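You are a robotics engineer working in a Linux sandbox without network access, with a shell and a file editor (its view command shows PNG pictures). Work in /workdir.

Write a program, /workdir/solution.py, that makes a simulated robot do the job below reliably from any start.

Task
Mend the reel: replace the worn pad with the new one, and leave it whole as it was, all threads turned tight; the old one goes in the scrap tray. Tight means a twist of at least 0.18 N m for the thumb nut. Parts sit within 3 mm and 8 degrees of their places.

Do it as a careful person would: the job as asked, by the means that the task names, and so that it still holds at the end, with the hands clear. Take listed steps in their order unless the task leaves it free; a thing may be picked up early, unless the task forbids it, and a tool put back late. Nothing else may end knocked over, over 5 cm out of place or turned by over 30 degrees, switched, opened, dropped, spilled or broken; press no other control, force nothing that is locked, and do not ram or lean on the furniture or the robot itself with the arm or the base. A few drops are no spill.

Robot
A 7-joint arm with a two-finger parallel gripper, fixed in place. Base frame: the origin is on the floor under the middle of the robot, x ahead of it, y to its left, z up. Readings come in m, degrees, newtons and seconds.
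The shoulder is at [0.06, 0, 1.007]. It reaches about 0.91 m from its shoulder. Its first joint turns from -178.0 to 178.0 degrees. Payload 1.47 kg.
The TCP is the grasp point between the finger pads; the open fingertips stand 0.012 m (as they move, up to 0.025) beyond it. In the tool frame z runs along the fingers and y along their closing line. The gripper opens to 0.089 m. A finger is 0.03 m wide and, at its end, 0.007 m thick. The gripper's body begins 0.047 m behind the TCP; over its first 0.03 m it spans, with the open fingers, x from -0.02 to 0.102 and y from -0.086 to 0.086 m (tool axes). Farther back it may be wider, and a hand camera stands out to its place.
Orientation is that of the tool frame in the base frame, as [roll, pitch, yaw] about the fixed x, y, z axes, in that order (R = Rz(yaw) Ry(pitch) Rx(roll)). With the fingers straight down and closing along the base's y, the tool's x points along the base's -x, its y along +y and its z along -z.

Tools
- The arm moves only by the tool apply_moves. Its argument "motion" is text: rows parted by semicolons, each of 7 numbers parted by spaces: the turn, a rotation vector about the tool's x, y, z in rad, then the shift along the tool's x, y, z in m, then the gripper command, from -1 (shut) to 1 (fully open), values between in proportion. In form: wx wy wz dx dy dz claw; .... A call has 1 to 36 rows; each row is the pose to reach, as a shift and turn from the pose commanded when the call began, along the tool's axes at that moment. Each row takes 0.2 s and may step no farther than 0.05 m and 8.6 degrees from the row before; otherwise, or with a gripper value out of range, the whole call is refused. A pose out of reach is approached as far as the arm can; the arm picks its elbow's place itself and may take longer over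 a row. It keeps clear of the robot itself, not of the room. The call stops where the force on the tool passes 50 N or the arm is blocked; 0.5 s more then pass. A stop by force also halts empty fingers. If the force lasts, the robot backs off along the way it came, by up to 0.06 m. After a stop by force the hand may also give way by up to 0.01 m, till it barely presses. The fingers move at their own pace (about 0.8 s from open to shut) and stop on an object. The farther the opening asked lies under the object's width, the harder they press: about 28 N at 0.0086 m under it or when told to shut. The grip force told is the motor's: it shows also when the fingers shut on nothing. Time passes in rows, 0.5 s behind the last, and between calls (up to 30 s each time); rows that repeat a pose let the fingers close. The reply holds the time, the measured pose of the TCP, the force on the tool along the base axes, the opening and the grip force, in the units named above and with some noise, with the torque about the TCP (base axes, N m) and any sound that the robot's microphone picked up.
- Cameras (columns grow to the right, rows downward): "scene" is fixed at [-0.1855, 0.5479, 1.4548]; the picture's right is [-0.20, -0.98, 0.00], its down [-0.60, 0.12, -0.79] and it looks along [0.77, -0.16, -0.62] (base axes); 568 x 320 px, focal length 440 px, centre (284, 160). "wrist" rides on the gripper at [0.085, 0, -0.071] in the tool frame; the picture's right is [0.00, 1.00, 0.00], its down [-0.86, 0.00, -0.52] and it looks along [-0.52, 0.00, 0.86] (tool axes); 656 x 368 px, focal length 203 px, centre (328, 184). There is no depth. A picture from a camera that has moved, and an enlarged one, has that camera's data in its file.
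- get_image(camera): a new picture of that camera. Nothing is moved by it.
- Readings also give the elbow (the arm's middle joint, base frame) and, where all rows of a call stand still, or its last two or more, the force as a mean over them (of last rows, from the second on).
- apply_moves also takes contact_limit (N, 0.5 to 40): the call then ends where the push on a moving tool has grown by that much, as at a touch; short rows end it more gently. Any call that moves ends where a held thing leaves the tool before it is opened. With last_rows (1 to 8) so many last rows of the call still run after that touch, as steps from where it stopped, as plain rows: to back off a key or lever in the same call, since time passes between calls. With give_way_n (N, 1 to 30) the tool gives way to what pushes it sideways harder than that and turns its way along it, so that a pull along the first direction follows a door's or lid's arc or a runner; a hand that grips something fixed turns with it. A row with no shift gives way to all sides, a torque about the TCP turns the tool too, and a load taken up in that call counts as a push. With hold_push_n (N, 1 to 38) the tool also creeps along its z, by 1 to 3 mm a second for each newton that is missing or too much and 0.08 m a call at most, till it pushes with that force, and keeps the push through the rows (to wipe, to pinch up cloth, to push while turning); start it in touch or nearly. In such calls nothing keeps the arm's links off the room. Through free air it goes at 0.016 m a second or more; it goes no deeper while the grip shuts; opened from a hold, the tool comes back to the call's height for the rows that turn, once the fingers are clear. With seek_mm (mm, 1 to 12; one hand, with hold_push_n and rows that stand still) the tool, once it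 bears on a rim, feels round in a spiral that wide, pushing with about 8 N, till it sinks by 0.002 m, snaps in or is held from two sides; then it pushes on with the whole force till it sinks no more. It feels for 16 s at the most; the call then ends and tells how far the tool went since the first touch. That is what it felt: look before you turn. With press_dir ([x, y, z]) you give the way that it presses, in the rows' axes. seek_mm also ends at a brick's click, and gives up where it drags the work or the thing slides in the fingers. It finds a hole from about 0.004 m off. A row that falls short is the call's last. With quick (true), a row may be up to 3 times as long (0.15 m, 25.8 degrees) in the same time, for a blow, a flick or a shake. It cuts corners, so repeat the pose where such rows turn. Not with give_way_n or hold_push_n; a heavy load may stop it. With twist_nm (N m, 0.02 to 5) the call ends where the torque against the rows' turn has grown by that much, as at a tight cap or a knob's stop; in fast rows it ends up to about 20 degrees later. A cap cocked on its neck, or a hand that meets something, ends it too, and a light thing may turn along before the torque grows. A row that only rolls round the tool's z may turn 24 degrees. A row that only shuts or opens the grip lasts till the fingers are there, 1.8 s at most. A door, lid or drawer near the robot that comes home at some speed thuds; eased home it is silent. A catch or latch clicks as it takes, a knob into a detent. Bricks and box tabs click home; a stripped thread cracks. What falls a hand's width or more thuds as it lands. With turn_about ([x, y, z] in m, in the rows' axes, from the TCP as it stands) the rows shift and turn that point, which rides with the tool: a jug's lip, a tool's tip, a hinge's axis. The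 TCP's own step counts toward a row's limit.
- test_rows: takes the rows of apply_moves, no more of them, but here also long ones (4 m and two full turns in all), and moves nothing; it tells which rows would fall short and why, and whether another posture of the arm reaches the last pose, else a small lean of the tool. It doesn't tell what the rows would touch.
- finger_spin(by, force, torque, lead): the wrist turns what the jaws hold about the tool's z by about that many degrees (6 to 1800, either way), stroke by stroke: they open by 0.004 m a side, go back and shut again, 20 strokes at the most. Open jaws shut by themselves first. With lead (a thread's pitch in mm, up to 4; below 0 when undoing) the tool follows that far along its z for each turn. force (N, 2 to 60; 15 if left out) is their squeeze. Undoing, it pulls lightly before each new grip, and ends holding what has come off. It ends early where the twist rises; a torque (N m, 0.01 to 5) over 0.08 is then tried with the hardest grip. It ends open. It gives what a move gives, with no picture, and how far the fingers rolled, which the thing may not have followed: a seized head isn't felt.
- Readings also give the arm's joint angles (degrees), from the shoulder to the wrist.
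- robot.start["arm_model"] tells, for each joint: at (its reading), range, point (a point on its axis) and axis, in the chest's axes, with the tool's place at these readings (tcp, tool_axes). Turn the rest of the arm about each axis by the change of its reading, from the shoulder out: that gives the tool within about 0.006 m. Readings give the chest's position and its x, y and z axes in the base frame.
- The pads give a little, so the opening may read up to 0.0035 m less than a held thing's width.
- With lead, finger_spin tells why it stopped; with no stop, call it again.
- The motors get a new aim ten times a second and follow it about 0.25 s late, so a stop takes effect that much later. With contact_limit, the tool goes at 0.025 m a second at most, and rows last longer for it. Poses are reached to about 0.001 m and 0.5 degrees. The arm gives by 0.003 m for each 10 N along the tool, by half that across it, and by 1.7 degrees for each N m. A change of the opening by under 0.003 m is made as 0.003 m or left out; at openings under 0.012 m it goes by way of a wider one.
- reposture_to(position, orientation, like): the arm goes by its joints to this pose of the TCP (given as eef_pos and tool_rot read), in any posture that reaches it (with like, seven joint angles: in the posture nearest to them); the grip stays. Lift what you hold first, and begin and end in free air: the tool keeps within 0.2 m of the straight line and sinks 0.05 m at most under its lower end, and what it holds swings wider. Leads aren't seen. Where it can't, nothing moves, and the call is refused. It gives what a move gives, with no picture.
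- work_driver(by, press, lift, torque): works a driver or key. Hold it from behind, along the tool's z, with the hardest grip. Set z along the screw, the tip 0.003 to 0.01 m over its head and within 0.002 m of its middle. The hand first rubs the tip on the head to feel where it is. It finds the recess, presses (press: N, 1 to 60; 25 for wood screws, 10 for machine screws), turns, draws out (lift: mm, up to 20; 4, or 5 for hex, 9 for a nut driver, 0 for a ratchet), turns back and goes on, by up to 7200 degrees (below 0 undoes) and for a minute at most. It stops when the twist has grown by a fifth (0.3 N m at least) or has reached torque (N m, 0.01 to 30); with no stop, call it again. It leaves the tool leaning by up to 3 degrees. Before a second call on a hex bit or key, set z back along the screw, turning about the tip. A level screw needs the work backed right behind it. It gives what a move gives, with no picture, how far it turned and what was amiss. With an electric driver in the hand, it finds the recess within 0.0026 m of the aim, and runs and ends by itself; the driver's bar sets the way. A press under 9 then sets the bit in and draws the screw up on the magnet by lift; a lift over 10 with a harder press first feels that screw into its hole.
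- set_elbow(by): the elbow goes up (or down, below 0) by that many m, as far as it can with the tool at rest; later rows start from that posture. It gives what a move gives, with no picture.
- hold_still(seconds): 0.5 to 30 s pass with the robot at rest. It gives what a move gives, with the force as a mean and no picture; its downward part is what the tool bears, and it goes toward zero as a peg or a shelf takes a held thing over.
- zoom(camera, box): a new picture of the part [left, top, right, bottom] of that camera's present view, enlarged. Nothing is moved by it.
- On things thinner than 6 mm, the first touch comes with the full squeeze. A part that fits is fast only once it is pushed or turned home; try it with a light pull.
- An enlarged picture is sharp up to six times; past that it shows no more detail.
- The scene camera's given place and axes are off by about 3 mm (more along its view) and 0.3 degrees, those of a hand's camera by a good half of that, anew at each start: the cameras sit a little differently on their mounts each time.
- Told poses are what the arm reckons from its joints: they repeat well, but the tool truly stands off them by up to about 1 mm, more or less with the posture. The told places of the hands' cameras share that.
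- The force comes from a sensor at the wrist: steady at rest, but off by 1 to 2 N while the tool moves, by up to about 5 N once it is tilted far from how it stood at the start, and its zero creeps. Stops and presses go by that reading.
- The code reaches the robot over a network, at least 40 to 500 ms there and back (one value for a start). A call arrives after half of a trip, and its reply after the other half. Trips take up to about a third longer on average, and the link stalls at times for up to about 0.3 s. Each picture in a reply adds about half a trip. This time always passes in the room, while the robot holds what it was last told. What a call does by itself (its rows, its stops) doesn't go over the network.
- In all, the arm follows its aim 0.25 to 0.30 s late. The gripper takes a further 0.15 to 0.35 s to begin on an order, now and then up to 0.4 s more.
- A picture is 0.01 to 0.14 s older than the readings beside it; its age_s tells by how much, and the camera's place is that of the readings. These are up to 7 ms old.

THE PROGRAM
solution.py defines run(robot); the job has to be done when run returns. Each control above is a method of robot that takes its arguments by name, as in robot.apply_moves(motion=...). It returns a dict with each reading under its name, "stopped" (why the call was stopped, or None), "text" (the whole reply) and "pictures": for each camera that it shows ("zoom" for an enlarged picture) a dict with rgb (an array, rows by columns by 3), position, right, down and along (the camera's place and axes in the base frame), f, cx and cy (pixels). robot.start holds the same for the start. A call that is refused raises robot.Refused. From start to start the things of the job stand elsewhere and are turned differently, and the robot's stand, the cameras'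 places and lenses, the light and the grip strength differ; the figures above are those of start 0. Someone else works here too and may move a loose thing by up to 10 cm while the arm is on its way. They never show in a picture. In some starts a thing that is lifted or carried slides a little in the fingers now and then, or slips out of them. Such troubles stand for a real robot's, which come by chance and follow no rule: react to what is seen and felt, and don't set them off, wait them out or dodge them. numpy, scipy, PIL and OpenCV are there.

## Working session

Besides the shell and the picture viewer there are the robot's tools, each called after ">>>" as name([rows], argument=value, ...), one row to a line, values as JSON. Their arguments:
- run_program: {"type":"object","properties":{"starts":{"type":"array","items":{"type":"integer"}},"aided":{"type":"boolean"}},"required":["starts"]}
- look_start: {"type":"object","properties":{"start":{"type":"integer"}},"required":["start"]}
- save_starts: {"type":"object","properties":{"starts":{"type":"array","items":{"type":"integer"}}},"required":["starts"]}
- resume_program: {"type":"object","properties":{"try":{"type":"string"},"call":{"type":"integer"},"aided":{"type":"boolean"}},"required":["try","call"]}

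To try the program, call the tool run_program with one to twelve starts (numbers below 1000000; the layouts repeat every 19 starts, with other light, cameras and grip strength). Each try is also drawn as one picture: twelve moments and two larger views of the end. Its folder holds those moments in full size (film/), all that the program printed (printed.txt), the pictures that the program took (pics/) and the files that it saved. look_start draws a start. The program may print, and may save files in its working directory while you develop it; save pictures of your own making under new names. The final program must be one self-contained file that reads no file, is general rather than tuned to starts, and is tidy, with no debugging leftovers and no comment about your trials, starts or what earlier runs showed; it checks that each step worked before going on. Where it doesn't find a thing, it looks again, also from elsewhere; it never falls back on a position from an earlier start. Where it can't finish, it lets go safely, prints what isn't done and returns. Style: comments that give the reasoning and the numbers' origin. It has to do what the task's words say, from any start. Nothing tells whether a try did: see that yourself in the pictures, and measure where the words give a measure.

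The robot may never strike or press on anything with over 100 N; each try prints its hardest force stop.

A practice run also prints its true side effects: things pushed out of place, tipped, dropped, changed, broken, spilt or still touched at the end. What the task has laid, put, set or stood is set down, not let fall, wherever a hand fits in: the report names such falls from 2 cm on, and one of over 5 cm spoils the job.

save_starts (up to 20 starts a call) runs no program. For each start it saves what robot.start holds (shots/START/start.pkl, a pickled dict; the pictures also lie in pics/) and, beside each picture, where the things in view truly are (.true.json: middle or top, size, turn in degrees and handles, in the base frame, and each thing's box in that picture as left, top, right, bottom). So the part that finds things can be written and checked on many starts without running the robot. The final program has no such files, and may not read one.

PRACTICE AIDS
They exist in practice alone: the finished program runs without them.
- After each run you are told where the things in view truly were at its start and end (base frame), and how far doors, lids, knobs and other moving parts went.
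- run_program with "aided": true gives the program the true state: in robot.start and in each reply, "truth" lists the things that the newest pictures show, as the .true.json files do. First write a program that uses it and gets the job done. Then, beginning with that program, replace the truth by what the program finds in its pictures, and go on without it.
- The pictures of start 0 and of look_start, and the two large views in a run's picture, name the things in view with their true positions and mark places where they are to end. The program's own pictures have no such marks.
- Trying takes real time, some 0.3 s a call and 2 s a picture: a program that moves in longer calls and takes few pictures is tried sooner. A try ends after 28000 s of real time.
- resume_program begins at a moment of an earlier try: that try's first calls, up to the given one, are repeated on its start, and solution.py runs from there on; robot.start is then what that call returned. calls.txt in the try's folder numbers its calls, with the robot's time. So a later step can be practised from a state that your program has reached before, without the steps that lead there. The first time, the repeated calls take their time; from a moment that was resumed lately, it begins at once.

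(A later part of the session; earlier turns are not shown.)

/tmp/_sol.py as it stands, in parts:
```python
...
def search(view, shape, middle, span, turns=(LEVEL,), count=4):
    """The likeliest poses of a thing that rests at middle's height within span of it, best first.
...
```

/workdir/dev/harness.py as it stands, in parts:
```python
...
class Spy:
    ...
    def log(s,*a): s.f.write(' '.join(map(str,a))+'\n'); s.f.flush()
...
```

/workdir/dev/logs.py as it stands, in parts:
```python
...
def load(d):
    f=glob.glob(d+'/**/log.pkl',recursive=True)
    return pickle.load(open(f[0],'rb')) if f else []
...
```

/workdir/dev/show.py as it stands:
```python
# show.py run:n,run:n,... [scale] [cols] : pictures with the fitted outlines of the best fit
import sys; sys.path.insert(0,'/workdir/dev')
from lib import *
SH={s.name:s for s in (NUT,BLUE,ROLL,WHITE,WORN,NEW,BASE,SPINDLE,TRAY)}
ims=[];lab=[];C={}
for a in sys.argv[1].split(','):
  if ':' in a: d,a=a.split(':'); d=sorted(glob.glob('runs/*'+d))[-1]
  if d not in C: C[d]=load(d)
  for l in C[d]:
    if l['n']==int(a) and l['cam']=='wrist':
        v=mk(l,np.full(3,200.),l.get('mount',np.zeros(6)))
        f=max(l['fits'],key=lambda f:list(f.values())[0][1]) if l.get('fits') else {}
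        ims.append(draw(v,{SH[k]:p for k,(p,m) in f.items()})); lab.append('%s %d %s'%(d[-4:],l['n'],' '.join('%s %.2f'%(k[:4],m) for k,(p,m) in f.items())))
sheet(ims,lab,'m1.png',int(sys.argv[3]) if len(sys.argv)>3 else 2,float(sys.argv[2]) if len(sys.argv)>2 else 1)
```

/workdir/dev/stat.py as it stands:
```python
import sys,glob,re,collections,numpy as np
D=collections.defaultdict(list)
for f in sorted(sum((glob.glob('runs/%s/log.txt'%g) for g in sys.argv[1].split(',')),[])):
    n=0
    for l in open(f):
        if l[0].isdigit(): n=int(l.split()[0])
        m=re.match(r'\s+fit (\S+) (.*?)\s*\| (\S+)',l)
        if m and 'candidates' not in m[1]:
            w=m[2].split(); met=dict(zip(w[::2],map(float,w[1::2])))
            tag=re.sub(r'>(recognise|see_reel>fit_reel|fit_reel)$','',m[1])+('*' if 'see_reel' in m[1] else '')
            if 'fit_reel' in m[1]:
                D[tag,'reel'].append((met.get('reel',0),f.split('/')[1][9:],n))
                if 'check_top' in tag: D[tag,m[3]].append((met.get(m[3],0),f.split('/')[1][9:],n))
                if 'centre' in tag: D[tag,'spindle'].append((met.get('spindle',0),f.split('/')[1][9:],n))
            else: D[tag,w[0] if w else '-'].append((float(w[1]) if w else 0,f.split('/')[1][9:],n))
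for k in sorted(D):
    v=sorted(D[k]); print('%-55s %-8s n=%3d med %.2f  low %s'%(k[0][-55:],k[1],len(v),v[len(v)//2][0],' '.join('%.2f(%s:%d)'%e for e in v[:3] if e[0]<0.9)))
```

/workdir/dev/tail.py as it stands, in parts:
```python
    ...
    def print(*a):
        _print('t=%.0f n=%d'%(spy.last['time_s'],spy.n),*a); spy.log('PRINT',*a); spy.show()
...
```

```bash
cd /workdir && cat src/p5_job.py
```

```text
# ---------------------------------------------------------------------------------- handling

def hand_points(gap):
    """Points on the outer faces of the fingers and on the underside of the palm, in tool axes."""
    fingers = [(x, side * (gap / 2 + 0.008 + max(0, back - 0.012)), fingertip(gap) - back)
               for x in (-0.015, 0, 0.015) for side in (-1, 1) for back in (0, 0.012, 0.03)]
    palm = itertools.product(np.linspace(-0.02, 0.102, 7), np.linspace(-0.086, 0.086, 9), [-0.047])
    return np.array([*fingers, *palm])


def grip_place(part, pose, tool):
    """The TCP that holds a part: at its usual depth, or past its middle if it stands on edge."""
    axis, along = pose[0][:, 2], tool[:, 2]
    askew = 1 - abs(axis @ along)
    tips = pose[1] + axis * (part.spare + askew * (part.height / 2 - part.spare)) + along * askew * 0.006
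    tips[2] = max(tips[2], TABLE + 0.0015 + 0.015 * abs(tool[2, 0]))     # a finger is 0.03 wide
    return tips - along * fingertip(part.width)


class Job(Bench):
    """The handling of the parts.  Each method checks its result and raises Trouble if it is amiss."""

    @property
    def swing(self):
        """The lean of the hand at which the held part is level."""
        return float(np.degrees(np.arctan2(self.hold[0][0, 2], -self.hold[0][2, 2])))

    def forget(self, part):
        if part in self.stack:
            self.stack.remove(part)
        return self.poses.pop(part, None)

    def crowding(self, points, part):
        """A cost for having these points of the hand in or near other things."""
        cost = 0.1 * self.table.cluttered(points).sum()
        for shape, pose in self.poses.items():
            top = pose[1][2] + sag(shape, pose[0]) + (shape.band[1] if shape is BASE else shape.height)
            for margin in (0.002, 0.006, 0.014) if shape is not part else ():
                near = covers(shape, pose, points, margin) & (points[:, 2] < top + margin)
                if shape is TRAY:             # only its walls are in the way
                    near &= ~covers(shape, pose, points, -margin - 0.003)
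                cost += 0.02 / margin * near.any()
        return cost

    def attitude(self, part, pose, extra=0.0):
        """Heading and lean for taking a part at a pose, or for laying it there with extra lean."""
        hand, options = hand_points(part.opening), []
        for side in np.arange(-155, 156, 5):
            heading = bearing(pose[1]) + side
            ahead, across, upward = pose[0][:, 2] @ turn_by(UP * np.radians(heading))
            square = np.degrees(np.arctan2(-ahead, upward)) if upward > 0.5 else 0.0
            for stretch in (0, -20, 20):      # leaning outward brings far places within reach
                lean = float(np.clip(square + extra + stretch, -20, 45))
                tool = hand_axes(heading, lean)
                tcp = grip_place(part, pose, hand_axes(heading, lean - extra))
                # The fingers have to close across the part's axis.  The camera is best kept on the
                # robot's side, away from the leaflet, and a lean should point away from the robot.
                cost = (self.crowding(tcp + hand @ tool.T, part) + 40 * abs(across)
                        + 0.2 * abs(square + extra - lean) + 1000 * max(0, overreach(tcp + UP * 0.04, tool))
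                        + abs(side - 155) / 300 + 0.1 * max(0, -lean * np.cos(np.radians(side))))
                options.append((cost, heading, lean, overreach(tcp, tool)))
        _, heading, lean, beyond = min(options)
        if beyond > 0:
            raise Trouble('the %s is out of reach' % part.name)
        return heading, lean

    def travel(self, place, heading, lean=0.0):
        """Go to a place of the TCP: low over the bare table, higher near the reel and unknown things."""
        arm = self.arm
        way = np.linspace(arm.aim, place, int(apart(arm.aim, place) / 0.02) + 2)
        if arm.part:
            way[:, 2] = np.interp(apart(way, self.reel), [0.105, 0.135], [CARRY_HIGH, CARRY_LOW])
            way[:, 2] += arm.tcp[2] - self.underside
        else:
            way[:, 2] = HOVER
        beside = way[:, None] + 0.03 * circle(8)
        if apart(arm.aim, place) > 0.05 and self.table.cluttered(beside[2:-2]).all(-1).any():
            way[:, 2] = OVERLOOK - 0.06
        way = [within_reach(point) for point in way[:-1]] + [at(place, max(place[2], way[-1, 2]))]
        if way[0][2] < arm.aim[2]:            # no need to come down before setting off
            way = way[1:]
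        if overreach(way[-1], hand_axes(heading, lean)) > 0:
            way[-1] = within_reach(way[-1])
        arm.move(*way, heading=heading, lean=lean, step=0.03)

    def over_reel(self):
        if not self.arm.part:
            self.arm.rise()
        self.travel(at(self.reel, 0), bearing(self.reel) + SIDE, self.swing if self.arm.part else 0.0)

    def whereabouts(self, shape):
        """Poses at which a loose thing may be: where it was, close by, then anywhere."""
        last = self.poses.get(shape)
        middle = last[1] if last else self.arm.tcp
        if last:
            yield last
        self.arm.rise(HOVER + 0.03)
        self.poses.pop(shape, None)
        yield from itertools.islice(self.candidates(self.arm.look(), shape, middle, 0.12), 3)
        yield from self.hunt(shape, middle)

    def ground(self, shape, place):
        """The height at which a thing would lie flat at a place."""
        if apart(place, self.reel) < 0.006:
            return shape.seat
        for under, height in ((BASE, PLATE), (TRAY, TRAY_FLOOR)):
            if under is not shape and under in self.poses and covers(under, self.poses[under], place, 0):
                return height
        return TABLE

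    def confirm(self, shape, pose, least=FOUND):
        """Look closely at a thing that should be near this pose.  Returns its true pose, or None."""
        view, (axes, origin) = self.arm.look(cage(shape, pose, 0.025)), pose
        flat = axes if shape is TRAY else LEVEL
        guesses = search(view, shape, at(origin, self.ground(shape, origin)), 0, [flat], count=1)
        # A fit can catch on a groove or a shadow, so it is also begun a little to each side.
        guesses += [(score, (flat, place + 0.002 * step)) for score, (_, place) in guesses for step in circle(4)]
        if shape is not TRAY and (tilt_of(axes) > 0.5 or origin[2] > self.ground(shape, origin) + 0.001):
            guesses += search(view, shape, origin - UP * sag(shape, axes), 0, [ASKEW @ axes], count=1)
        for axes, origin in self.recognise(view, shape, guesses, least):
            self.poses[shape] = axes if tilt_of(axes) > 4 or shape is TRAY else LEVEL, origin
            return self.poses[shape]
        return None

    def approach(self, part):
        """Bring the open fingers just over a loose part; the last look comes as late as it can."""
        arm = self.arm
        for pose in self.whereabouts(part):
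            heading, lean = self.attitude(part, pose)
            arm.rise()
            self.travel(grip_place(part, pose, hand_axes(heading, lean)), heading, lean)
            if pose := self.confirm(part, pose):
                heading, lean = self.attitude(part, pose)
                place = grip_place(part, pose, hand_axes(heading, lean))
                top = pose[1][2] + sag(part, pose[0]) + part.height * pose[0][2, 2]
                low = max(top, SPINDLE_TOP if apart(place, self.reel) < 0.06 else 0) + 0.035
                arm.move(at(place, min(arm.aim[2], low + 0.04)), at(place, low), heading=heading, lean=lean,
                         gap=part.opening)
                if pose := self.confirm(part, pose):
                    return pose
        raise Trouble('the %s was not found' % part.name)

    def close_round(self, part, pose):
        """Lower the open fingers round a part."""
        arm = self.arm
        place = grip_place(part, pose, arm.aim_axes)
        if apart(place, arm.aim) > 0.0005 or arm.opening != part.opening:
            arm.move(at(place, arm.aim[2]), lean=arm.lean, gap=part.opening)
        unloaded = arm.reply['contact_force'][2]
        if abs(place[2] - arm.aim[2]) > 0.0005 and (arm.feel(place, 4) or arm.reply['contact_force'][2] > unloaded + 2):
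            if arm.tcp[2] > place[2] + 0.003:
                raise Trouble('the fingers landed on something at the ' + part.name)
            arm.move(arm.tcp + UP * 0.003, lean=arm.lean)       # the tips move out by that much as they shut

    def check_grip(self, part):
        # The pads give up to 0.0035, and the nut is 0.002 narrower across its flats.
        if not -0.006 < self.arm.gap - part.width < 0.003:
            raise Trouble('the fingers did not get hold of the ' + part.name)

    def take(self, part, pose):
        """Count the part that the fingers have closed on as held, and lift it clear."""
        arm = self.arm
        self.check_grip(part)
        axes, origin = pose
        if axes[:, 2] @ (arm.axes[:, 0] - arm.axes[:, 2] * 2) < 0:      # on edge, either face may be the top
            axes, origin = axes @ FLIP, origin + axes[:, 2] * part.height
        axis = axes[:, 2] @ arm.axes
        self.hold = turn_by([0, -np.arctan2(axis[0], -axis[2]), 0]) @ FLIP, (origin - arm.tcp) @ arm.axes * [1, 0, 1]
        self.forget(part)
        arm.part = part
        self.lift()
        if not self.see_held():
            raise Trouble('the %s is not to be seen in the fingers' % part.name)

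    def lift(self):
        """Straight up, by feel, since the part may still be on the spindle."""
        arm = self.arm
        height = CARRY_HIGH if apart(arm.tcp, self.reel) < 0.06 else self.underside + 0.015
        if height > self.underside + 0.001 and arm.feel(arm.aim + UP * (height - self.underside), 6):
            raise Trouble('the %s caught on something' % arm.part.name)

    def fetch(self, part):
        if part in self.stack:
            if part is NUT:
                return self.unscrew()
            self.over_reel()
            self.check_top(part)
            pose = self.poses[part]
        else:
            pose = self.approach(part)
        self.close_round(part, pose)
        self.arm.grip(0)
        self.take(part, pose)

    def check_top(self, part):
        """See that the part is the top of the stack, at its height; if not, it counts as loose."""
        level = self.nut_level if part is NUT else part.seat
        met = self.see_reel(top=0.002)
        if met[part] < FOUND or abs(self.poses[part][1][2] - level) > 0.003:
            self.forget(part)
            raise Trouble('the %s is not in its place on the spindle' % part.name)

    def carry(self, place):
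        """Bring the held part over a place, as level as the hand can hold it."""
        arm = self.arm
        heading, lean = self.attitude(arm.part, (LEVEL, place), self.swing)
        self.travel(place - at(hand_axes(heading, lean) @ self.hold[1], 0), heading, lean)
        self.see_held()

    def set_down(self, place):
        """Lower the held part till it bears on the surface at place, and only then let go."""
        arm, part = self.arm, self.arm.part
        arm.move(arm.aim + at(place - self.held[1], place[2] + 0.02 - self.underside), lean=arm.lean)
        touched = arm.feel(arm.aim + UP * (place[2] - 0.006 - self.underside), 3)
        doubt = 0.003 if self.see_held() and tilt_of(self.held[0]) < 10 else 0.015
        if not touched or self.underside > place[2] + doubt:
            self.table.block(place, part.radius)
            raise Trouble('something is under the ' + part.name)
        place = at(self.held[1], place[2])
        arm.release(part.opening)
        arm.rise()
        self.poses[part] = LEVEL, place
        if not self.confirm(part, self.poses[part], LIKELY):
            raise Trouble('the %s does not lie where it was put' % part.name)

    def park(self, part):
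        """Lay a part on the bare table, leaving room for those that have yet to come off."""
        waiting = self.stack[1:] if WORN in self.stack else []
        place = self.table.spots([part] + waiting, self.poses)[part]
        self.carry(place)
        self.set_down(place)

    def scrap(self, part):
        """Lay a part in the middle of the tray, which is measured from right above."""
        for pose in self.whereabouts(TRAY):
            self.poses[TRAY] = pose
            self.carry(at(pose[1], TRAY_FLOOR))
            if pose := self.confirm(TRAY, pose):
                self.set_down(at(pose[1], TRAY_FLOOR))
                if not covers(TRAY, pose, self.poses[part][1], -part.radius):
                    raise Trouble('the %s is not inside the tray' % part.name)
                return
        raise Trouble('the scrap tray was not found')

    def centre(self):
        """Bring the held part level and over the spindle, seeing both from one place of the camera."""
        arm = self.arm
        for _ in range(4):
            if not self.see_held():
                raise Trouble('the %s is not to be seen in the fingers' % arm.part.name)
            self.see_reel()
            # The roll goes over the white flange's hub, the other parts over the spindle.
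            target = at(self.poses[WHITE][1] if arm.part is ROLL else self.reel, SPINDLE_TOP + 0.005)
            near = apart(target, self.held[1]) < 0.002 and abs(self.swing - arm.lean) < 2
            arm.move(target - hand_axes(arm.heading, self.swing) @ self.hold[1], lean=self.swing)
            if near:
                return
        raise Trouble('the %s could not be centred' % arm.part.name)

    def lower_to(self, seat, radius):
        """Feel the held part down the spindle.  It may catch on the tip, the ledge and the hub."""
        arm = self.arm
        caught = np.inf
        for _ in range(10):
            touched = arm.feel(arm.aim + UP * (min(seat - self.underside, 0) - 0.003), 4)
            if abs(self.underside - seat) > 0.0015:     # it may have slid in the fingers
                self.see_held()
            if self.underside < seat + 0.002:
                if touched:
                    return True
            elif self.underside > caught - 0.001:
                break
            else:
                caught = self.underside
                arm.wiggle(radius)
        return False

    def put_on(self, part):
        """Slip a part over the spindle and let go of it once it is down."""
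        arm, seat = self.arm, THREAD_START if part is NUT else part.seat
        self.over_reel()
        for radius in (0.001, 0.0016, 0.0025):          # the bores have 0.3 mm of play
            self.centre()
            if self.lower_to(seat, radius):
                break
            self.lift()
        else:
            raise Trouble('the %s does not go down the spindle' % part.name)
        if part is NUT:
            arm.turn(STROKE, hold_push_n=4)             # a light push lets the thread take it
            self.nut_level = self.underside
        self.stack.append(part)
        arm.release(part.opening)

    def build(self, part):
        """Put a part on, unless an earlier attempt has, and see that it lies in its place."""
        if part not in self.stack:
            self.shift(part, self.put_on)
        self.over_reel()
        self.check_top(part)

    def reach_nut(self, side):
        """Put the open fingers round the nut, with the wrist at one end of its range."""
        arm = self.arm
        if apart(arm.aim, self.reel) > 0.005 or abs(arm.lean) > 0.7:
            arm.release(NUT.opening)
            self.over_reel()
        arm.turn(arm.heading - bearing(self.reel) - side, gap=NUT.opening)
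        self.check_top(NUT)
        self.nut_level = max(self.poses[NUT][1][2], NUT.seat)
        self.close_round(NUT, (LEVEL, at(self.reel, self.nut_level)))

    def unscrew(self):
        """Undo the nut stroke by stroke, and near the thread's end try whether it lifts off."""
        arm = self.arm
        for _ in range(16):                             # the thread is seven strokes long
            self.reach_nut(-SIDE)
            arm.turn(-STROKE, -LEAD, gap=0)
            self.check_grip(NUT)
            self.nut_level = min(self.nut_level + LEAD, THREAD_START)
            if self.nut_level > THREAD_START - 0.0015 and not arm.feel(arm.aim + UP * 0.005, 3):
                return self.take(NUT, (LEVEL, arm.tcp - UP * NUT.drop))
        raise Trouble('the thumb nut does not come off')

    def screw_in(self):
        """One stroke down the thread, slow near the seat.  Returns whether the twist stayed low."""
        arm = self.arm
        self.reach_nut(SIDE)
        left = self.nut_level - NUT.seat
        if self.nut_level > THREAD_START - 0.0012:
            free = arm.turn(STROKE, gap=0, hold_push_n=4)
        else:
            free = arm.turn(STROKE, min(LEAD, left), gap=0, step=9.1 if left < 0.003 else 22.6, twist_nm=0.15)
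        self.check_grip(NUT)
        self.nut_level -= min(LEAD, left)
        return free

    def snug(self):
        """Turn on in small steps, reading the twist at the wrist.  Returns whether the nut is tight."""
        arm = self.arm
        if arm.heading - bearing(self.reel) < 80 - SIDE:        # too little of the wrist's range is left
            arm.turn(-90, gap=NUT.opening)
            arm.grip(0)
        # The twist builds up over some 30 degrees, and the fingers may first slip on by one flat, 45.
        # A long mean is sure enough at a lower twist, so the reel is never dragged far round.
        twists = [0.0] * 10
        for _ in range(40):
            arm.turn(2)
            twists.append(arm.reply['ft_torque'][2])
            if np.mean(twists[-3:]) > TIGHT or np.mean(twists[-10:]) > 0.24:
                return True
        return False

    def tighten(self):
        """Put the nut on and screw it down; it has to be tight by the twist and seated by the look."""
        if NUT not in self.stack:
            self.shift(NUT, self.put_on)
        if not any(not self.screw_in() and self.snug() for _ in range(14)):
            raise Trouble('the thumb nut does not get tight')
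        self.arm.release(NUT.opening)
        self.arm.rise()
        self.nut_level = NUT.seat
        self.check_top(NUT)

    def shift(self, part, deliver):
        """Fetch a part and deliver it.  One that sits badly in the fingers is laid down and taken anew."""
        if not self.arm.part:
            self.fetch(part)
        slide = self.hold[1] - [0, 0, part.drop]
        if deliver != self.park and (abs(self.swing) > 8 or np.linalg.norm(slide) > 0.01):
            self.park(part)
            raise Trouble('the %s sat badly in the fingers' % part.name)
        deliver(part)

    def back_off(self):
        """Get clear after a trouble, keeping what is held."""
        arm = self.arm
        if arm.part:
            self.lift()
        else:
            arm.release(max(arm.gap + 0.012, NUT.opening))
        if arm.cramped:
            arm.straighten()
        elif not arm.part:
            arm.rise()

    def persist(self, step, *arguments):
        """Do a step; after a trouble, look again and go on from how things are then."""
        for attempt in range(6):
            try:
                if attempt:
                    self.back_off()
                return step(*arguments)
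            except (Trouble, self.arm.robot.Refused) as trouble:
                print('Trying again: %s.' % trouble)
        raise Trouble('six attempts failed')

    def prepare(self):
        self.arm.straighten()
        self.find_reel()
        self.survey()
        self.calibrate()

    def withdraw(self):
        """Leave the hand empty and clear.  A held part is set down first, if need be right below."""
        arm = self.arm
        for ending in (self.back_off, lambda: arm.part and self.park(arm.part),
                       lambda: arm.part and arm.feel(at(arm.aim, TABLE), 3), lambda: arm.part and arm.release(0.08),
                       lambda: arm.rise(0.95)):
            try:
                ending()
            except (Trouble, arm.robot.Refused) as trouble:
                print('While letting go: %s.' % trouble)


def run(robot):
    job = Job(robot)
    steps = [('find the reel, the new pad and the tray', job.prepare)]
    steps += [('take off the ' + part.name, job.shift, part, job.park) for part in (NUT, BLUE, ROLL, WHITE)]
    steps += [('lay the worn pad in the scrap tray', job.shift, WORN, job.scrap)]
    steps += [('put on the ' + part.name, job.build, part) for part in (NEW, WHITE, ROLL, BLUE)]
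    steps += [('screw the thumb nut on tight', job.tighten)]
    try:
        while steps:
            job.persist(*steps[0][1:])
            steps.pop(0)
        print('Done: the reel is whole with the new pad, the nut is tight and the worn pad is in the tray.')
    except (Trouble, robot.Refused) as trouble:
        print('Stopped, as %s.  Not done: %s.' % (trouble, '; '.join(step[0] for step in steps)))
    job.withdraw()
```

```bash
cd /workdir && awk -v a=104 -v b=130 '$1 ~ /^[0-9]+$/ {p=($1>=a && $1<=b)} p' runs/016_start108/log.txt | cut -c1-220
```

```text
104 [4s] mv1  t 179.5 [0.5073, 0.5022, 0.8857] [-180.0, 0.1, -154.1] F [0.2, -0.2, -0.6] T [0.02, 0.02, 0.0] gap 0.0621 0.0 J [34, 49, 26, 63, -20, 73, -148]  
105 [12s] mv23 {'contact_limit': 4} t 184.8 [0.5077, 0.5024, 0.794] [-180.0, 0.0, -154.1] F [0.3, -0.1, -0.3] T [0.01, 0.05, 0.0] gap 0.0621 0.2 J [33, 54, 24, 68, -22, 62, -147]  
106 [6s] mv1  t 186.7 [0.5076, 0.5025, 0.7943] [180.0, 0.1, -154.0] F [0.2, -0.1, -0.3] T [-0.01, 0.03, 0.0] gap 0.048 26.6 J [33, 54, 24, 68, -22, 62, -147]  
107 [18s] mv21 {'contact_limit': 6} t 191.7 [0.5077, 0.5022, 0.8775] [180.0, 0.1, -154.0] F [0.2, 0.0, -0.6] T [-0.02, 0.03, 0.0] gap 0.048 26.7 J [33, 49, 26, 64, -21, 72, -148]  
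108 zoom 
      fit fetch>take>see_held worn 0.99 | worn pad [0.5077, 0.5016, 0.8528] tilt 0.3 
109 [12s] mv12  t 195.2 [0.5907, 0.4391, 0.8687] [179.9, -9.1, 128.6] F [0.1, -0.2, -0.7] T [0.01, 0.01, 0.0] gap 0.048 26.4 J [28, 53, 17, 56, -4, 72, -89]  
110 [13s] mv12  t 198.5 [0.6627, 0.3852, 0.8126] [179.9, -19.6, 42.8] F [0.4, 0.2, -0.5] T [0.0, 0.03, -0.01] gap 0.048 26.4 J [35, 46, -4, 83, 11, 32, -18]  
111 zoom 
      fit scrap>carry>see_held worn 1.00 | worn pad [0.6684, 0.3904, 0.7895] tilt 20.2 
112 zoom 
      fit scrap>confirm>recognise scrap 0.64 worn 0.88 | scrap tray [0.6657, 0.3941, 0.74] tilt 0.0 
      fit scrap>confirm>recognise scrap 0.53 worn 0.88 | scrap tray [0.6676, 0.3928, 0.74] tilt 0.0 
      fit scrap>confirm>recognise scrap 0.79 worn 0.88 | scrap tray [0.666, 0.3947, 0.7399] tilt 0.0 
      fit scrap>confirm>recognise scrap 0.56 worn 0.88 | scrap tray [0.6648, 0.3938, 0.74] tilt 0.0 
      fit scrap>confirm>recognise scrap 0.69 worn 0.88 | scrap tray [0.6656, 0.3929, 0.7401] tilt 0.0 
113 [4s] mv1  t 200.2 [0.6608, 0.3898, 0.7949] [179.9, -19.6, 42.9] F [0.0, -0.3, -0.5] T [0.07, -0.02, -0.01] gap 0.048 26.7 J [35, 48, -3, 83, 11, 31, -18]  
114 [8s] mv7 {'contact_limit': 3} t 202.3 [0.6615, 0.3904, 0.7717] [179.9, -19.8, 42.9] F [0.9, 0.8, 2.4] T [0.0, 0.02, -0.02] gap 0.048 27.1 J [35, 50, -3, 82, 11, 28, -19]  
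115 zoom 
      fit scrap>set_down>see_held worn 0.82 | worn pad [0.6662, 0.3948, 0.7481] tilt 22.2 
      fit scrap>set_down>see_held worn 0.81 | worn pad [0.6678, 0.3962, 0.7452] tilt 20.9 
      fit scrap>set_down>see_held worn 0.78 | worn pad [0.6682, 0.3968, 0.7498] tilt 19.4 
      fit scrap>set_down>see_held worn 0.95 | worn pad [0.6657, 0.3944, 0.7479] tilt 19.6 
PRINT Trying again: something is under the worn pad.
    reel base [0.507, 0.503, 0.789] -63.0 0 [0.74, 0.838] 115
    new pad [0.669, 0.216, 0.744] -130.0 0 [0.74, 0.749] 115
    white reel flange [0.346, 0.539, 0.751] -52.0 0 [0.74, 0.762] 115
    satin ribbon roll [0.518, 0.332, 0.752] -78.0 0 [0.74, 0.765] 115
    blue reel flange [0.409, 0.377, 0.748] -66.0 0 [0.74, 0.756] 115
    thumb nut [0.374, 0.458, 0.747] -14.0 0 [0.74, 0.755] 115
    scrap tray [0.666, 0.394, 0.75] -50.0 0 [0.74, 0.76] 115
    worn pad [0.666, 0.396, 0.753] 134.0 11 [0.744, 0.762] 115
116 [6s] mv4 {'contact_limit': 6} t 204.3 [0.6603, 0.3896, 0.7841] [179.9, -19.6, 42.9] F [0.2, -0.3, -0.4] T [0.08, 0.0, 0.0] gap 0.048 27.2 J [35, 49, -3, 83, 11, 30, -18]  
117 [5s] mv3  t 205.7 [0.6614, 0.391, 0.8192] [-179.9, -20.1, 37.9] F [0.4, 0.0, -0.4] T [0.03, 0.02, -0.01] gap 0.048 26.4 J [37, 45, -6, 83, 10, 32, -12]  
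118 zoom 
      fit scrap>carry>see_held worn 0.92 | worn pad [0.6661, 0.3944, 0.7959] tilt 18.3 
119 zoom 
      fit scrap>confirm>recognise scrap 0.60 worn 0.74 | scrap tray [0.6665, 0.3917, 0.74] tilt 0.0 
      fit scrap>confirm>recognise scrap 0.60 worn 0.74 | scrap tray [0.6666, 0.3917, 0.74] tilt 0.0 
      fit scrap>confirm>recognise scrap 0.82 worn 0.74 | scrap tray [0.6649, 0.3937, 0.7398] tilt 0.0 
      fit scrap>confirm>recognise scrap 0.87 worn 0.74 | scrap tray [0.6636, 0.3928, 0.7399] tilt 0.0 
120 [6s] mv1  t 207.9 [0.659, 0.3891, 0.7947] [-179.9, -20.0, 37.9] F [0.3, -0.1, -0.4] T [0.04, 0.03, -0.01] gap 0.048 27.2 J [37, 47, -5, 84, 11, 29, -12]  
121 [8s] mv7 {'contact_limit': 3} t 210.0 [0.66, 0.3895, 0.7706] [-179.9, -20.0, 37.9] F [-0.3, -0.6, 1.9] T [-0.01, 0.0, -0.02] gap 0.048 26.7 J [36, 50, -5, 83, 11, 27, -13]  
122 zoom 
      fit scrap>set_down>see_held worn 0.96 | worn pad [0.6646, 0.3932, 0.7473] tilt 17.3 
PRINT Trying again: something is under the worn pad.
    reel base [0.507, 0.503, 0.789] -63.0 0 [0.74, 0.838] 122
    new pad [0.669, 0.216, 0.744] -130.0 0 [0.74, 0.749] 122
    white reel flange [0.346, 0.539, 0.751] -52.0 0 [0.74, 0.762] 122
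    satin ribbon roll [0.518, 0.332, 0.752] -78.0 0 [0.74, 0.765] 122
    blue reel flange [0.409, 0.377, 0.748] -66.0 0 [0.74, 0.756] 122
    thumb nut [0.374, 0.458, 0.747] -14.0 0 [0.74, 0.755] 122
    scrap tray [0.665, 0.393, 0.75] -50.0 0 [0.74, 0.76] 122
    worn pad [0.665, 0.394, 0.752] 129.0 9 [0.744, 0.761] 122
123 [9s] mv4 {'contact_limit': 6} t 212.6 [0.6597, 0.3895, 0.7836] [-179.9, -20.0, 37.9] F [0.3, 0.0, -0.6] T [0.04, -0.01, -0.02] gap 0.048 26.6 J [38, 49, -6, 84, 13, 28, -14]  
124 [6s] mv4  t 214.2 [0.6548, 0.3864, 0.8172] [179.8, -2.8, 43.1] F [0.1, 0.0, -0.2] T [0.0, 0.01, 0.0] gap 0.048 26.5 J [37, 58, -8, 55, 8, 65, -13]  
125 zoom 
      fit scrap>carry>see_held worn 0.91 | worn pad [0.6534, 0.3859, 0.7928] tilt 0.4 
126 zoom 
      fit scrap>confirm>recognise scrap 0.78 worn 0.72 | scrap tray [0.6664, 0.3923, 0.7403] tilt 0.0 
      fit scrap>confirm>recognise scrap 0.72 worn 0.72 | scrap tray [0.6664, 0.3923, 0.7402] tilt 0.0 
      fit scrap>confirm>recognise scrap 0.93 worn 0.72 | scrap tray [0.6648, 0.3942, 0.7397] tilt 0.0 
127 [4s] mv1  t 215.7 [0.6667, 0.3959, 0.7922] [179.7, -3.2, 43.1] F [0.2, -0.4, 0.9] T [0.06, 0.03, 0.0] gap 0.048 26.4 J [36, 65, -7, 46, 7, 66, -13]  
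128 [9s] mv8 {'contact_limit': 3} t 217.9 [0.6663, 0.3954, 0.768] [179.8, -2.9, 43.1] F [0.4, -0.2, 0.1] T [-0.01, 0.05, -0.01] gap 0.048 26.5 J [36, 67, -7, 46, 7, 64, -13] STOP in row 8: the force on the tool changed b
129 zoom 
      fit scrap>set_down>see_held worn 1.00 | worn pad [0.6668, 0.3957, 0.7438] tilt 0.2 
130 [4s] mv1  t 219.4 [0.6661, 0.3951, 0.768] [179.8, -2.9, 43.1] F [0.4, -0.1, -0.4] T [0.0, 0.06, 0.0] gap 0.0621 0.1 J [36, 67, -7, 46, 7, 64, -13]  
```

```bash
cd /workdir && grep -H "PRINT" runs/016_*/log.txt | cut -c1-200; python dev/stat.py '016_*' | grep "low 0" | cut -c1-200
```

```text
runs/016_start107/log.txt:PRINT Done: the reel is whole with the new pad, the nut is tight and the worn pad is in the tray.
runs/016_start108/log.txt:PRINT Trying again: something is under the worn pad.
runs/016_start108/log.txt:PRINT Trying again: something is under the worn pad.
runs/016_start108/log.txt:PRINT Done: the reel is whole with the new pad, the nut is tight and the worn pad is in the tray.
runs/016_start70/log.txt:PRINT Trying again: the arm fell short of a place.
runs/016_start70/log.txt:PRINT Done: the reel is whole with the new pad, the nut is tight and the worn pad is in the tray.
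runs/016_start77/log.txt:PRINT Trying again: the blue flange slipped out of the fingers.
runs/016_start77/log.txt:PRINT Done: the reel is whole with the new pad, the nut is tight and the worn pad is in the tray.
runs/016_start79/log.txt:PRINT Trying again: the white flange slipped out of the fingers.
runs/016_start79/log.txt:PRINT Done: the reel is whole with the new pad, the nut is tight and the worn pad is in the tray.
runs/016_start85/log.txt:PRINT Done: the reel is whole with the new pad, the nut is tight and the worn pad is in the tray.
runs/016_start87/log.txt:PRINT Done: the reel is whole with the new pad, the nut is tight and the worn pad is in the tray.
runs/016_start88/log.txt:PRINT Done: the reel is whole with the new pad, the nut is tight and the worn pad is in the tray.
runs/016_start89/log.txt:PRINT Done: the reel is whole with the new pad, the nut is tight and the worn pad is in the tray.
runs/016_start90/log.txt:PRINT Done: the reel is whole with the new pad, the nut is tight and the worn pad is in the tray.
runs/016_start92/log.txt:PRINT Done: the reel is whole with the new pad, the nut is tight and the worn pad is in the tray.
runs/016_start93/log.txt:PRINT Trying again: the blue flange slipped out of the fingers.
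runs/016_start93/log.txt:PRINT Trying again: the white flange slipped out of the fingers.
runs/016_start93/log.txt:PRINT Done: the reel is whole with the new pad, the nut is tight and the worn pad is in the tray.
build>check_top*                                        reel     n= 48 med 1.00  low 0.86(70:169) 0.87(70:186)
build>fetch>approach>confirm                            white    n= 30 med 0.97  low 0.08(70:150) 0.09(70:150) 0.09(70:150)
build>put_on>centre*                                    reel     n= 49 med 1.00  low 0.81(70:136)
build>put_on>centre*                                    spindle  n= 49 med 0.00  low 0.00(107:148) 0.00(107:165) 0.00(107:182)
build>put_on>lower_to>see_held                          blue     n=  8 med 0.92  low 0.86(87:188) 0.89(107:185) 0.89(93:215)
fetch>check_top*                                        reel     n= 48 med 1.00  low 0.82(70:110)
fetch>unscrew>reach_nut>check_top*                      reel     n= 86 med 1.00  low 0.87(70:46)
park>carry>see_held                                     thumb    n= 12 med 0.98  low 0.88(93:55)
park>set_down>confirm                                   thumb    n= 12 med 0.96  low 0.85(93:61)
park>set_down>see_held                                  thumb    n= 12 med 0.97  low 0.86(93:58)
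park>set_down>see_held                                  white    n= 12 med 0.96  low 0.88(93:128) 0.89(107:94) 0.89(90:99)
scrap>confirm                                           scrap    n= 54 med 0.79  low 0.48(70:119) 0.53(108:112) 0.54(89:110)
scrap>set_down>confirm                                  worn     n= 23 med 0.86  low 0.52(90:118) 0.55(93:148) 0.57(107:114)
scrap>set_down>see_held                                 worn     n= 27 med 0.95  low 0.61(89:113) 0.61(89:113) 0.63(89:113)
tighten>check_top*                                      reel     n= 12 med 1.00  low 0.73(92:237)
tighten>fetch>approach>confirm                          thumb    n= 24 med 0.96  low 0.85(93:225) 0.87(93:227)
tighten>fetch>take>see_held                             thumb    n= 12 med 0.97  low 0.89(93:231)
tighten>put_on>centre*                                  spindle  n= 12 med 0.30  low 0.17(92:201) 0.23(85:194) 0.23(87:210)
```

```bash
cd /workdir && python - <<'E'
import re,glob,numpy as np,pickle
s=pickle.load(open(glob.glob('shots/*/start.pkl')[0],'rb'))
print([ (j['range']) for j in (s['arm_model']['joints'] if 'joints' in s['arm_model'] else [])] or s['arm_model'])
for d in sorted(glob.glob('runs/016_*')):
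    J=[];T=[]
    for l in open(d+'/log.txt'):
        m=re.search(r' J (\[.*?\])',l)
        if m: J.append(eval(m.group(1)))
    J=np.array(J)
    print(d,J.min(0),J.max(0))
E
```

```text
{'at': [101.32, -20.54, 0.65, 123.55, 0.23, 76.99, -78.14], 'range': [[-175.0, 175.0], [-116.0, 118.0], [-175.0, 175.0], [-3.0, 181.0], [-175.0, 175.0], [-95.0, 178.0], [-175.0, 175.0]], 'point': [[0.06, 0.0, 0.0], [0.06, 0.0, 0.0], [0.0802, -0.1008, 0.2744], [0.0699, -0.0527, 0.2928], [-0.0026, 0.2908, 0.2912], [-0.0026, 0.2908, 0.2912], [-0.0183, 0.3652, 0.1942]], 'axis': [[0.0, 0.0, 1.0], [-0.9806, -0.1962, 0.0], [0.0689, -0.3441, 0.9364], [-0.9784, -0.2067, -0.004], [-0.2005, 0.9535, -0.2251], [-0.9786, -0.2058, -0.0001], [0.0001, 0.0001, -1.0]], 'slides': [False, False, False, False, False, False, False], 'tcp': [-0.0182, 0.3652, 0.0444], 'tool_axes': [[-1.0, -0.0003, -0.0001], [-0.0003, 1.0, 0.0001], [0.0001, 0.0001, -1.0]]}
runs/016_start107 [  13  -42   -8   97  -19   23 -164] [ 57  36  39 154  12  85 157]
runs/016_start108 [  10  -49  -44   46  -32   27 -153] [ 83  67  36 123  31  97 151]
runs/016_start70 [  17  -40 -106   53  -40   30 -156] [176  58  30 118  41  93 148]
runs/016_start77 [  37  -10  -62   77  -18   32 -160] [ 97  53  25 129  47  87 144]
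runs/016_start79 [  31  -27  -63   99  -14   24 -161] [114  35  30 149  34  80 152]
runs/016_start85 [   3  -36  -35   87  -35   22 -166] [ 67  46  53 156  14  92 160]
runs/016_start87 [   6  -39  -49   45  -29   31 -153] [ 85  58  39 130  30  96 150]
runs/016_start88 [-112  -48    1   97  -19   23 -165] [ 41  36  73 153  45  96 157]
runs/016_start89 [  28  -12  -56   53  -16   31 -161] [ 77  61  20 119  47  82 144]
runs/016_start90 [  37  -22  -43   78  -14   25 -159] [111  47  34 149  16  80 157]
runs/016_start92 [  47  -31  -45   87  -11   28 -168] [120  42  30 140  18  81 158]
runs/016_start93 [  50  -17  -60   41  -16   35 -167] [104  69  19 120  54  88 146]
```

```bash
cd /workdir && python - <<'E'
import re,glob,numpy as np
for d in sorted(glob.glob('runs/016_*')):
    L=[l for l in open(d+'/log.txt') if re.match(r'\d+ ',l)]
    # last twist_nm call onwards
    idx=[i for i,l in enumerate(L) if 'twist_nm' in l]
    out=[]
    for l in L[idx[-2]:]:
        m=re.search(r' T (\[.*?\])',l)
        if m:
            t=eval(m.group(1))[2]
            out.append(('S' if 'STOP' in l else '')+('w' if 'twist_nm' in l else '')+'%.2f'%t)
    print(d[5:],' '.join(out))
E
tail -22 runs/016_start87/log.txt | cut -c1-200
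```

```text
016_start107 w-0.04 -0.01 Sw-0.14 -0.01 0.00 0.17 0.12 0.21 0.15 0.32 0.35 0.40 -0.01 -0.01 -0.01 -0.01
016_start108 w-0.02 0.00 Sw-0.13 -0.01 -0.11 0.11 0.08 0.06 0.02 -0.05 -0.06 0.16 0.19 0.16 0.25 0.23 0.26 0.22 0.38 0.41 -0.01 0.00 0.00 -0.01
016_start70 w0.02 0.00 Sw-0.09 0.00 -0.07 0.22 0.23 0.23 0.26 0.34 0.36 0.00 0.00 -0.01 0.01
016_start77 w-0.05 -0.05 Sw-0.09 -0.03 -0.16 0.16 0.15 0.22 0.18 0.21 0.35 0.36 0.40 -0.03 -0.03 -0.03 -0.03
016_start79 w-0.02 0.01 Sw-0.16 0.01 -0.12 0.22 0.11 0.26 0.32 0.29 0.34 0.01 0.01 0.01 0.01
016_start85 w0.02 0.00 Sw-0.13 -0.01 -0.15 0.18 0.16 0.18 0.22 0.35 0.40 0.00 -0.01 -0.01 -0.01
016_start87 w0.00 0.00 Sw-0.09 0.02 -0.02 0.17 0.19 0.19 0.26 0.27 0.35 0.37 0.01 0.01 0.02 0.01
016_start88 w-0.03 0.00 0.00 Sw-0.09 -0.01 -0.08 0.05 0.01 0.00 -0.05 -0.06 0.12 0.14 0.16 0.20 0.16 0.27 0.27 0.29 0.35 0.36 0.00 -0.01 0.00 -0.01
016_start89 w-0.03 0.01 Sw-0.09 0.00 -0.07 -0.01 -0.05 0.11 0.11 0.11 0.16 0.17 0.16 0.22 0.22 0.26 0.31 0.30 0.35 0.01 -0.01 0.00 -0.01
016_start90 w0.02 0.01 0.00 Sw-0.17 0.00 0.18 0.17 0.28 0.31 0.33 0.33 0.01 0.02 0.01 0.01
016_start92 w0.00 0.01 0.00 Sw-0.20 -0.01 0.04 0.25 0.16 0.26 0.35 0.41 0.00 0.00 0.00 0.00
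016_start93 w0.02 0.00 Sw-0.16 0.01 0.05 0.25 0.27 0.32 0.33 0.37 0.01 0.00 0.01 0.01
239 [9s] mv1  t 484.6 [0.5246, 0.5009, 0.8514] [-179.9, 0.4, 5.4] F [-1.2, -2.4, -1.0] T [-0.03, -0.12, 0.17] gap 0.0276 27.8 J [46, 51, 2, 60, -1, 69, 42]  
240 [8s] mv1  t 485.7 [0.5247, 0.501, 0.8514] [-180.0, 0.5, 3.6] F [-2.4, -4.1, 0.1] T [0.1, -0.04, 0.19] gap 0.0276 27.4 J [46, 51, 1, 60, -1, 69, 44]  
241 [9s] mv1  t 486.8 [0.5247, 0.501, 0.8513] [180.0, 0.5, 1.8] F [-2.4, -3.5, -0.1] T [0.01, -0.09, 0.19] gap 0.0276 27.9 J [46, 51, 1, 60, 0, 69, 45]  
242 [9s] mv1  t 487.9 [0.5246, 0.501, 0.8513] [180.0, 0.4, -0.3] F [-2.1, -3.3, 0.6] T [-0.06, -0.03, 0.26] gap 0.0276 27.5 J [47, 51, 0, 60, 0, 69, 47]  
243 [9s] mv1  t 489.0 [0.5247, 0.501, 0.8513] [179.9, 0.5, -2.4] F [-2.5, -4.5, 0.6] T [0.1, -0.06, 0.27] gap 0.0276 27.7 J [47, 51, 0, 60, 0, 69, 49]  
244 [9s] mv1  t 490.1 [0.5247, 0.501, 0.8513] [-180.0, 0.4, -4.4] F [-2.4, -3.5, -0.1] T [0.06, -0.11, 0.35] gap 0.0276 28.1 J [47, 51, 0, 60, 0, 69, 51]  
245 [9s] mv1  t 491.2 [0.5247, 0.501, 0.8513] [180.0, 0.4, -6.2] F [-1.7, -3.0, -0.1] T [0.04, -0.02, 0.37] gap 0.0276 27.5 J [47, 51, 0, 60, 1, 69, 53]  
246 [13s] mv1  t 493.1 [0.5247, 0.501, 0.8512] [179.9, 0.4, -6.4] F [0.0, 0.4, -0.8] T [-0.07, 0.0, 0.01] gap 0.042 0.1 J [47, 51, 0, 60, 1, 69, 53]  
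247 [4s] mv1  t 495.0 [0.5243, 0.502, 0.8841] [-180.0, 0.3, -6.9] F [0.1, -0.1, -0.6] T [0.02, 0.04, 0.01] gap 0.042 0.2 J [47, 50, -1, 57, 1, 74, 54]  
248 zoom 
      fit tighten>check_top>see_reel>fit_reel reel 0.94 white 0.87 blue 0.85 thumb 0.97 | thumb nut [0.5247, 0.5014, 0.8245] tilt 0.0 reel [0.5247, 0.5016] yaw 120.4
PRINT Done: the reel is whole with the new pad, the nut is tight and the worn pad is in the tray.
    reel base [0.525, 0.5, 0.789] -60.0 0 [0.74, 0.838] 248
    new pad [0.526, 0.501, 0.774] 134.0 0 [0.77, 0.779] 248
    white reel flange [0.526, 0.501, 0.79] -59.0 0 [0.779, 0.801] 248
    satin ribbon roll [0.526, 0.501, 0.795] -59.0 0 [0.783, 0.808] 248
    blue reel flange [0.525, 0.501, 0.816] -58.0 0 [0.808, 0.824] 248
    thumb nut [0.525, 0.5, 0.831] -73.0 0 [0.824, 0.839] 248
    scrap tray [0.629, 0.328, 0.75] 155.0 0 [0.74, 0.76] 248
    worn pad [0.628, 0.328, 0.748] -174.0 0 [0.744, 0.753] 120
249 [6s] mv1  t 497.9 [0.525, 0.5013, 0.8851] [-180.0, 0.3, -6.9] F [0.2, -0.1, -0.4] T [0.01, 0.04, 0.02] gap 0.054 0.0 J [47, 50, -1, 56, 1, 74, 54]  
250 [3s] mv2  t 499.2 [0.5245, 0.5007, 0.9497] [-180.0, 0.3, -6.9] F [-0.1, 0.0, -0.9] T [-0.01, 0.0, 0.01] gap 0.054 0.0 J [47, 50, 0, 45, 1, 84, 54]  
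```

```bash
cd /workdir && python dev/show.py 016_start108:115,129,133 1 3; ls runs/016_start108; cat dev/harness.py dev/tail.py | head -120
```

```text
calls.txt
film
film.png
log.pkl
log.txt
pics
printed.txt
solution.py
import pickle, time, traceback
import numpy as _np
class Spy:
    """wraps the robot in practice: logs calls, keeps pictures with the truth"""
    def __init__(s,robot):
        s.r=robot; s.start=robot.start; s.Refused=robot.Refused; s.n=0; s.truth={}; s.pics=[]; s.tag=''; s.last=robot.start
        s.f=open('log.txt','w'); s.note(robot.start)
        for cam,p in robot.start.get('pictures',{}).items(): s.keep('start',cam,p)
    def log(s,*a): s.f.write(' '.join(map(str,a))+'\n'); s.f.flush()
    def note(s,r):
        for t in r.get('truth',[]) or []:
            if 'centre' in t: s.truth[t['name']]=dict(t,n=s.n)
    def keep(s,tag,cam,p):
        from scipy.spatial.transform import Rotation
        s.pics.append(dict(tag=tag,cam=cam,n=s.n,pic=p,p=_np.array(s.last['eef_pos']),R=Rotation.from_euler('xyz',s.last['tool_rot'],degrees=True).as_matrix(),gap=s.last['finger_gap'],truth=dict(s.truth)))
    def __getattr__(s,name):
        def call(**kw):
            t0=time.time(); r=getattr(s.r,name)(**kw); s.n+=1; s.note(r); dt=time.time()-t0
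            if 'eef_pos' in r: s.last=r
            if name in('zoom','get_image'):
                for p in r['pictures'].values(): s.keep(s.tag,kw['camera'],p)
                s.log(s.n,name,s.tag)
            elif name=='test_rows': s.log(s.n,name,r['text'][:300])
            else:
                extra=[l[:110] for l in r['text'].split('\n') if not l.startswith(('time_s','eef_pos','tool_rot','contact_force','ft_torque','finger_gap','gripper_force','joint angles','elbow','chest','joints allow','mean force','stopped'))]
                s.log(s.n,'[%.0fs]'%dt,name if name!='apply_moves' else 'mv%d'%(kw['motion'].count(';')+1),{k:v for k,v in kw.items() if k!='motion'} or '','t',r.get('time_s'),r.get('eef_pos'),r.get('tool_rot'),'F',r.get('contact_force'),'T',r.get('ft_torque'),'gap',r.get('finger_gap'),r.get('gripper_force'),'J',[round(a) for a in r['joint angles']],('STOP '+r['stopped'][8:70]) if r['stopped'] else '',extra or '')
            return r
        return call
    def T(s,name): return _np.array(s.truth[name]['centre'])
    def show(s):
        for k,t in s.truth.items():
            if any(w in k for w in('reel','pad','roll','nut','tray')): s.log('   ',k,t['centre'],t['yaw'],t['tilt'],t['foot_top_z'],t['n'])
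    def dump(s): pickle.dump(s.pics,open('log.pkl','wb'))

# ---- practice wrapper
import inspect as _inspect
_run, _fit, _print = run, fit, print
def _where():
    names=[f.function for f in _inspect.stack(0)]
    return '>'.join(n for n in names[::-1] if hasattr(Job,n) and n not in('persist','shift'))
HOOK=None
def run(robot):
    global fit, print
    t0=time.time(); spy=Spy(robot)
    def fit(views,scene_of,spread,reach,mounted=False):
        x,met=_fit(views,scene_of,spread,reach,mounted); sc=scene_of(x); s=next(iter(sc)) if BASE not in sc else [q for q in sc if q in (WORN,NEW,WHITE,ROLL,BLUE,NUT,BASE) and q in JOB[0].stack+[BASE]][-1]
        spy.log('      fit',_where(),' '.join('%s %.2f'%(k.name.split()[0],m) for k,m in met.items() if m),'|',s.name,np.round(sc[s][1],4).tolist(),'tilt %.1f'%tilt_of(sc[s][0]),
                'reel %s yaw %.1f'%(np.round(sc[BASE][1][:2],4).tolist(),direction(sc[BASE][0][:,0])) if BASE in sc else '')
        spy.pics[-1].setdefault('fits',[]).append({k.name:(v,met[k]) for k,v in sc.items()}); spy.pics[-1]['mount']=JOB[0].arm.mount; spy.pics[-1]['tag']=_where()
        return x,met
    def print(*a):
        _print('t=%.0f n=%d'%(spy.last['time_s'],spy.n),*a); spy.log('PRINT',*a); spy.show()
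    JOB=[]; init=Job.__init__
    def grab(self,r): JOB.append(self); init(self,r); HOOK and HOOK(self,spy)
    Job.__init__=grab
    try: _run(spy)
    except Exception as e: spy.log(traceback.format_exc()); _print('EXC',repr(e)[:200],[f.name+':'+str(f.lineno) for f in traceback.extract_tb(e.__traceback__)][-4:])
    spy.dump(); _print('real min',round((time.time()-t0)/60))
```

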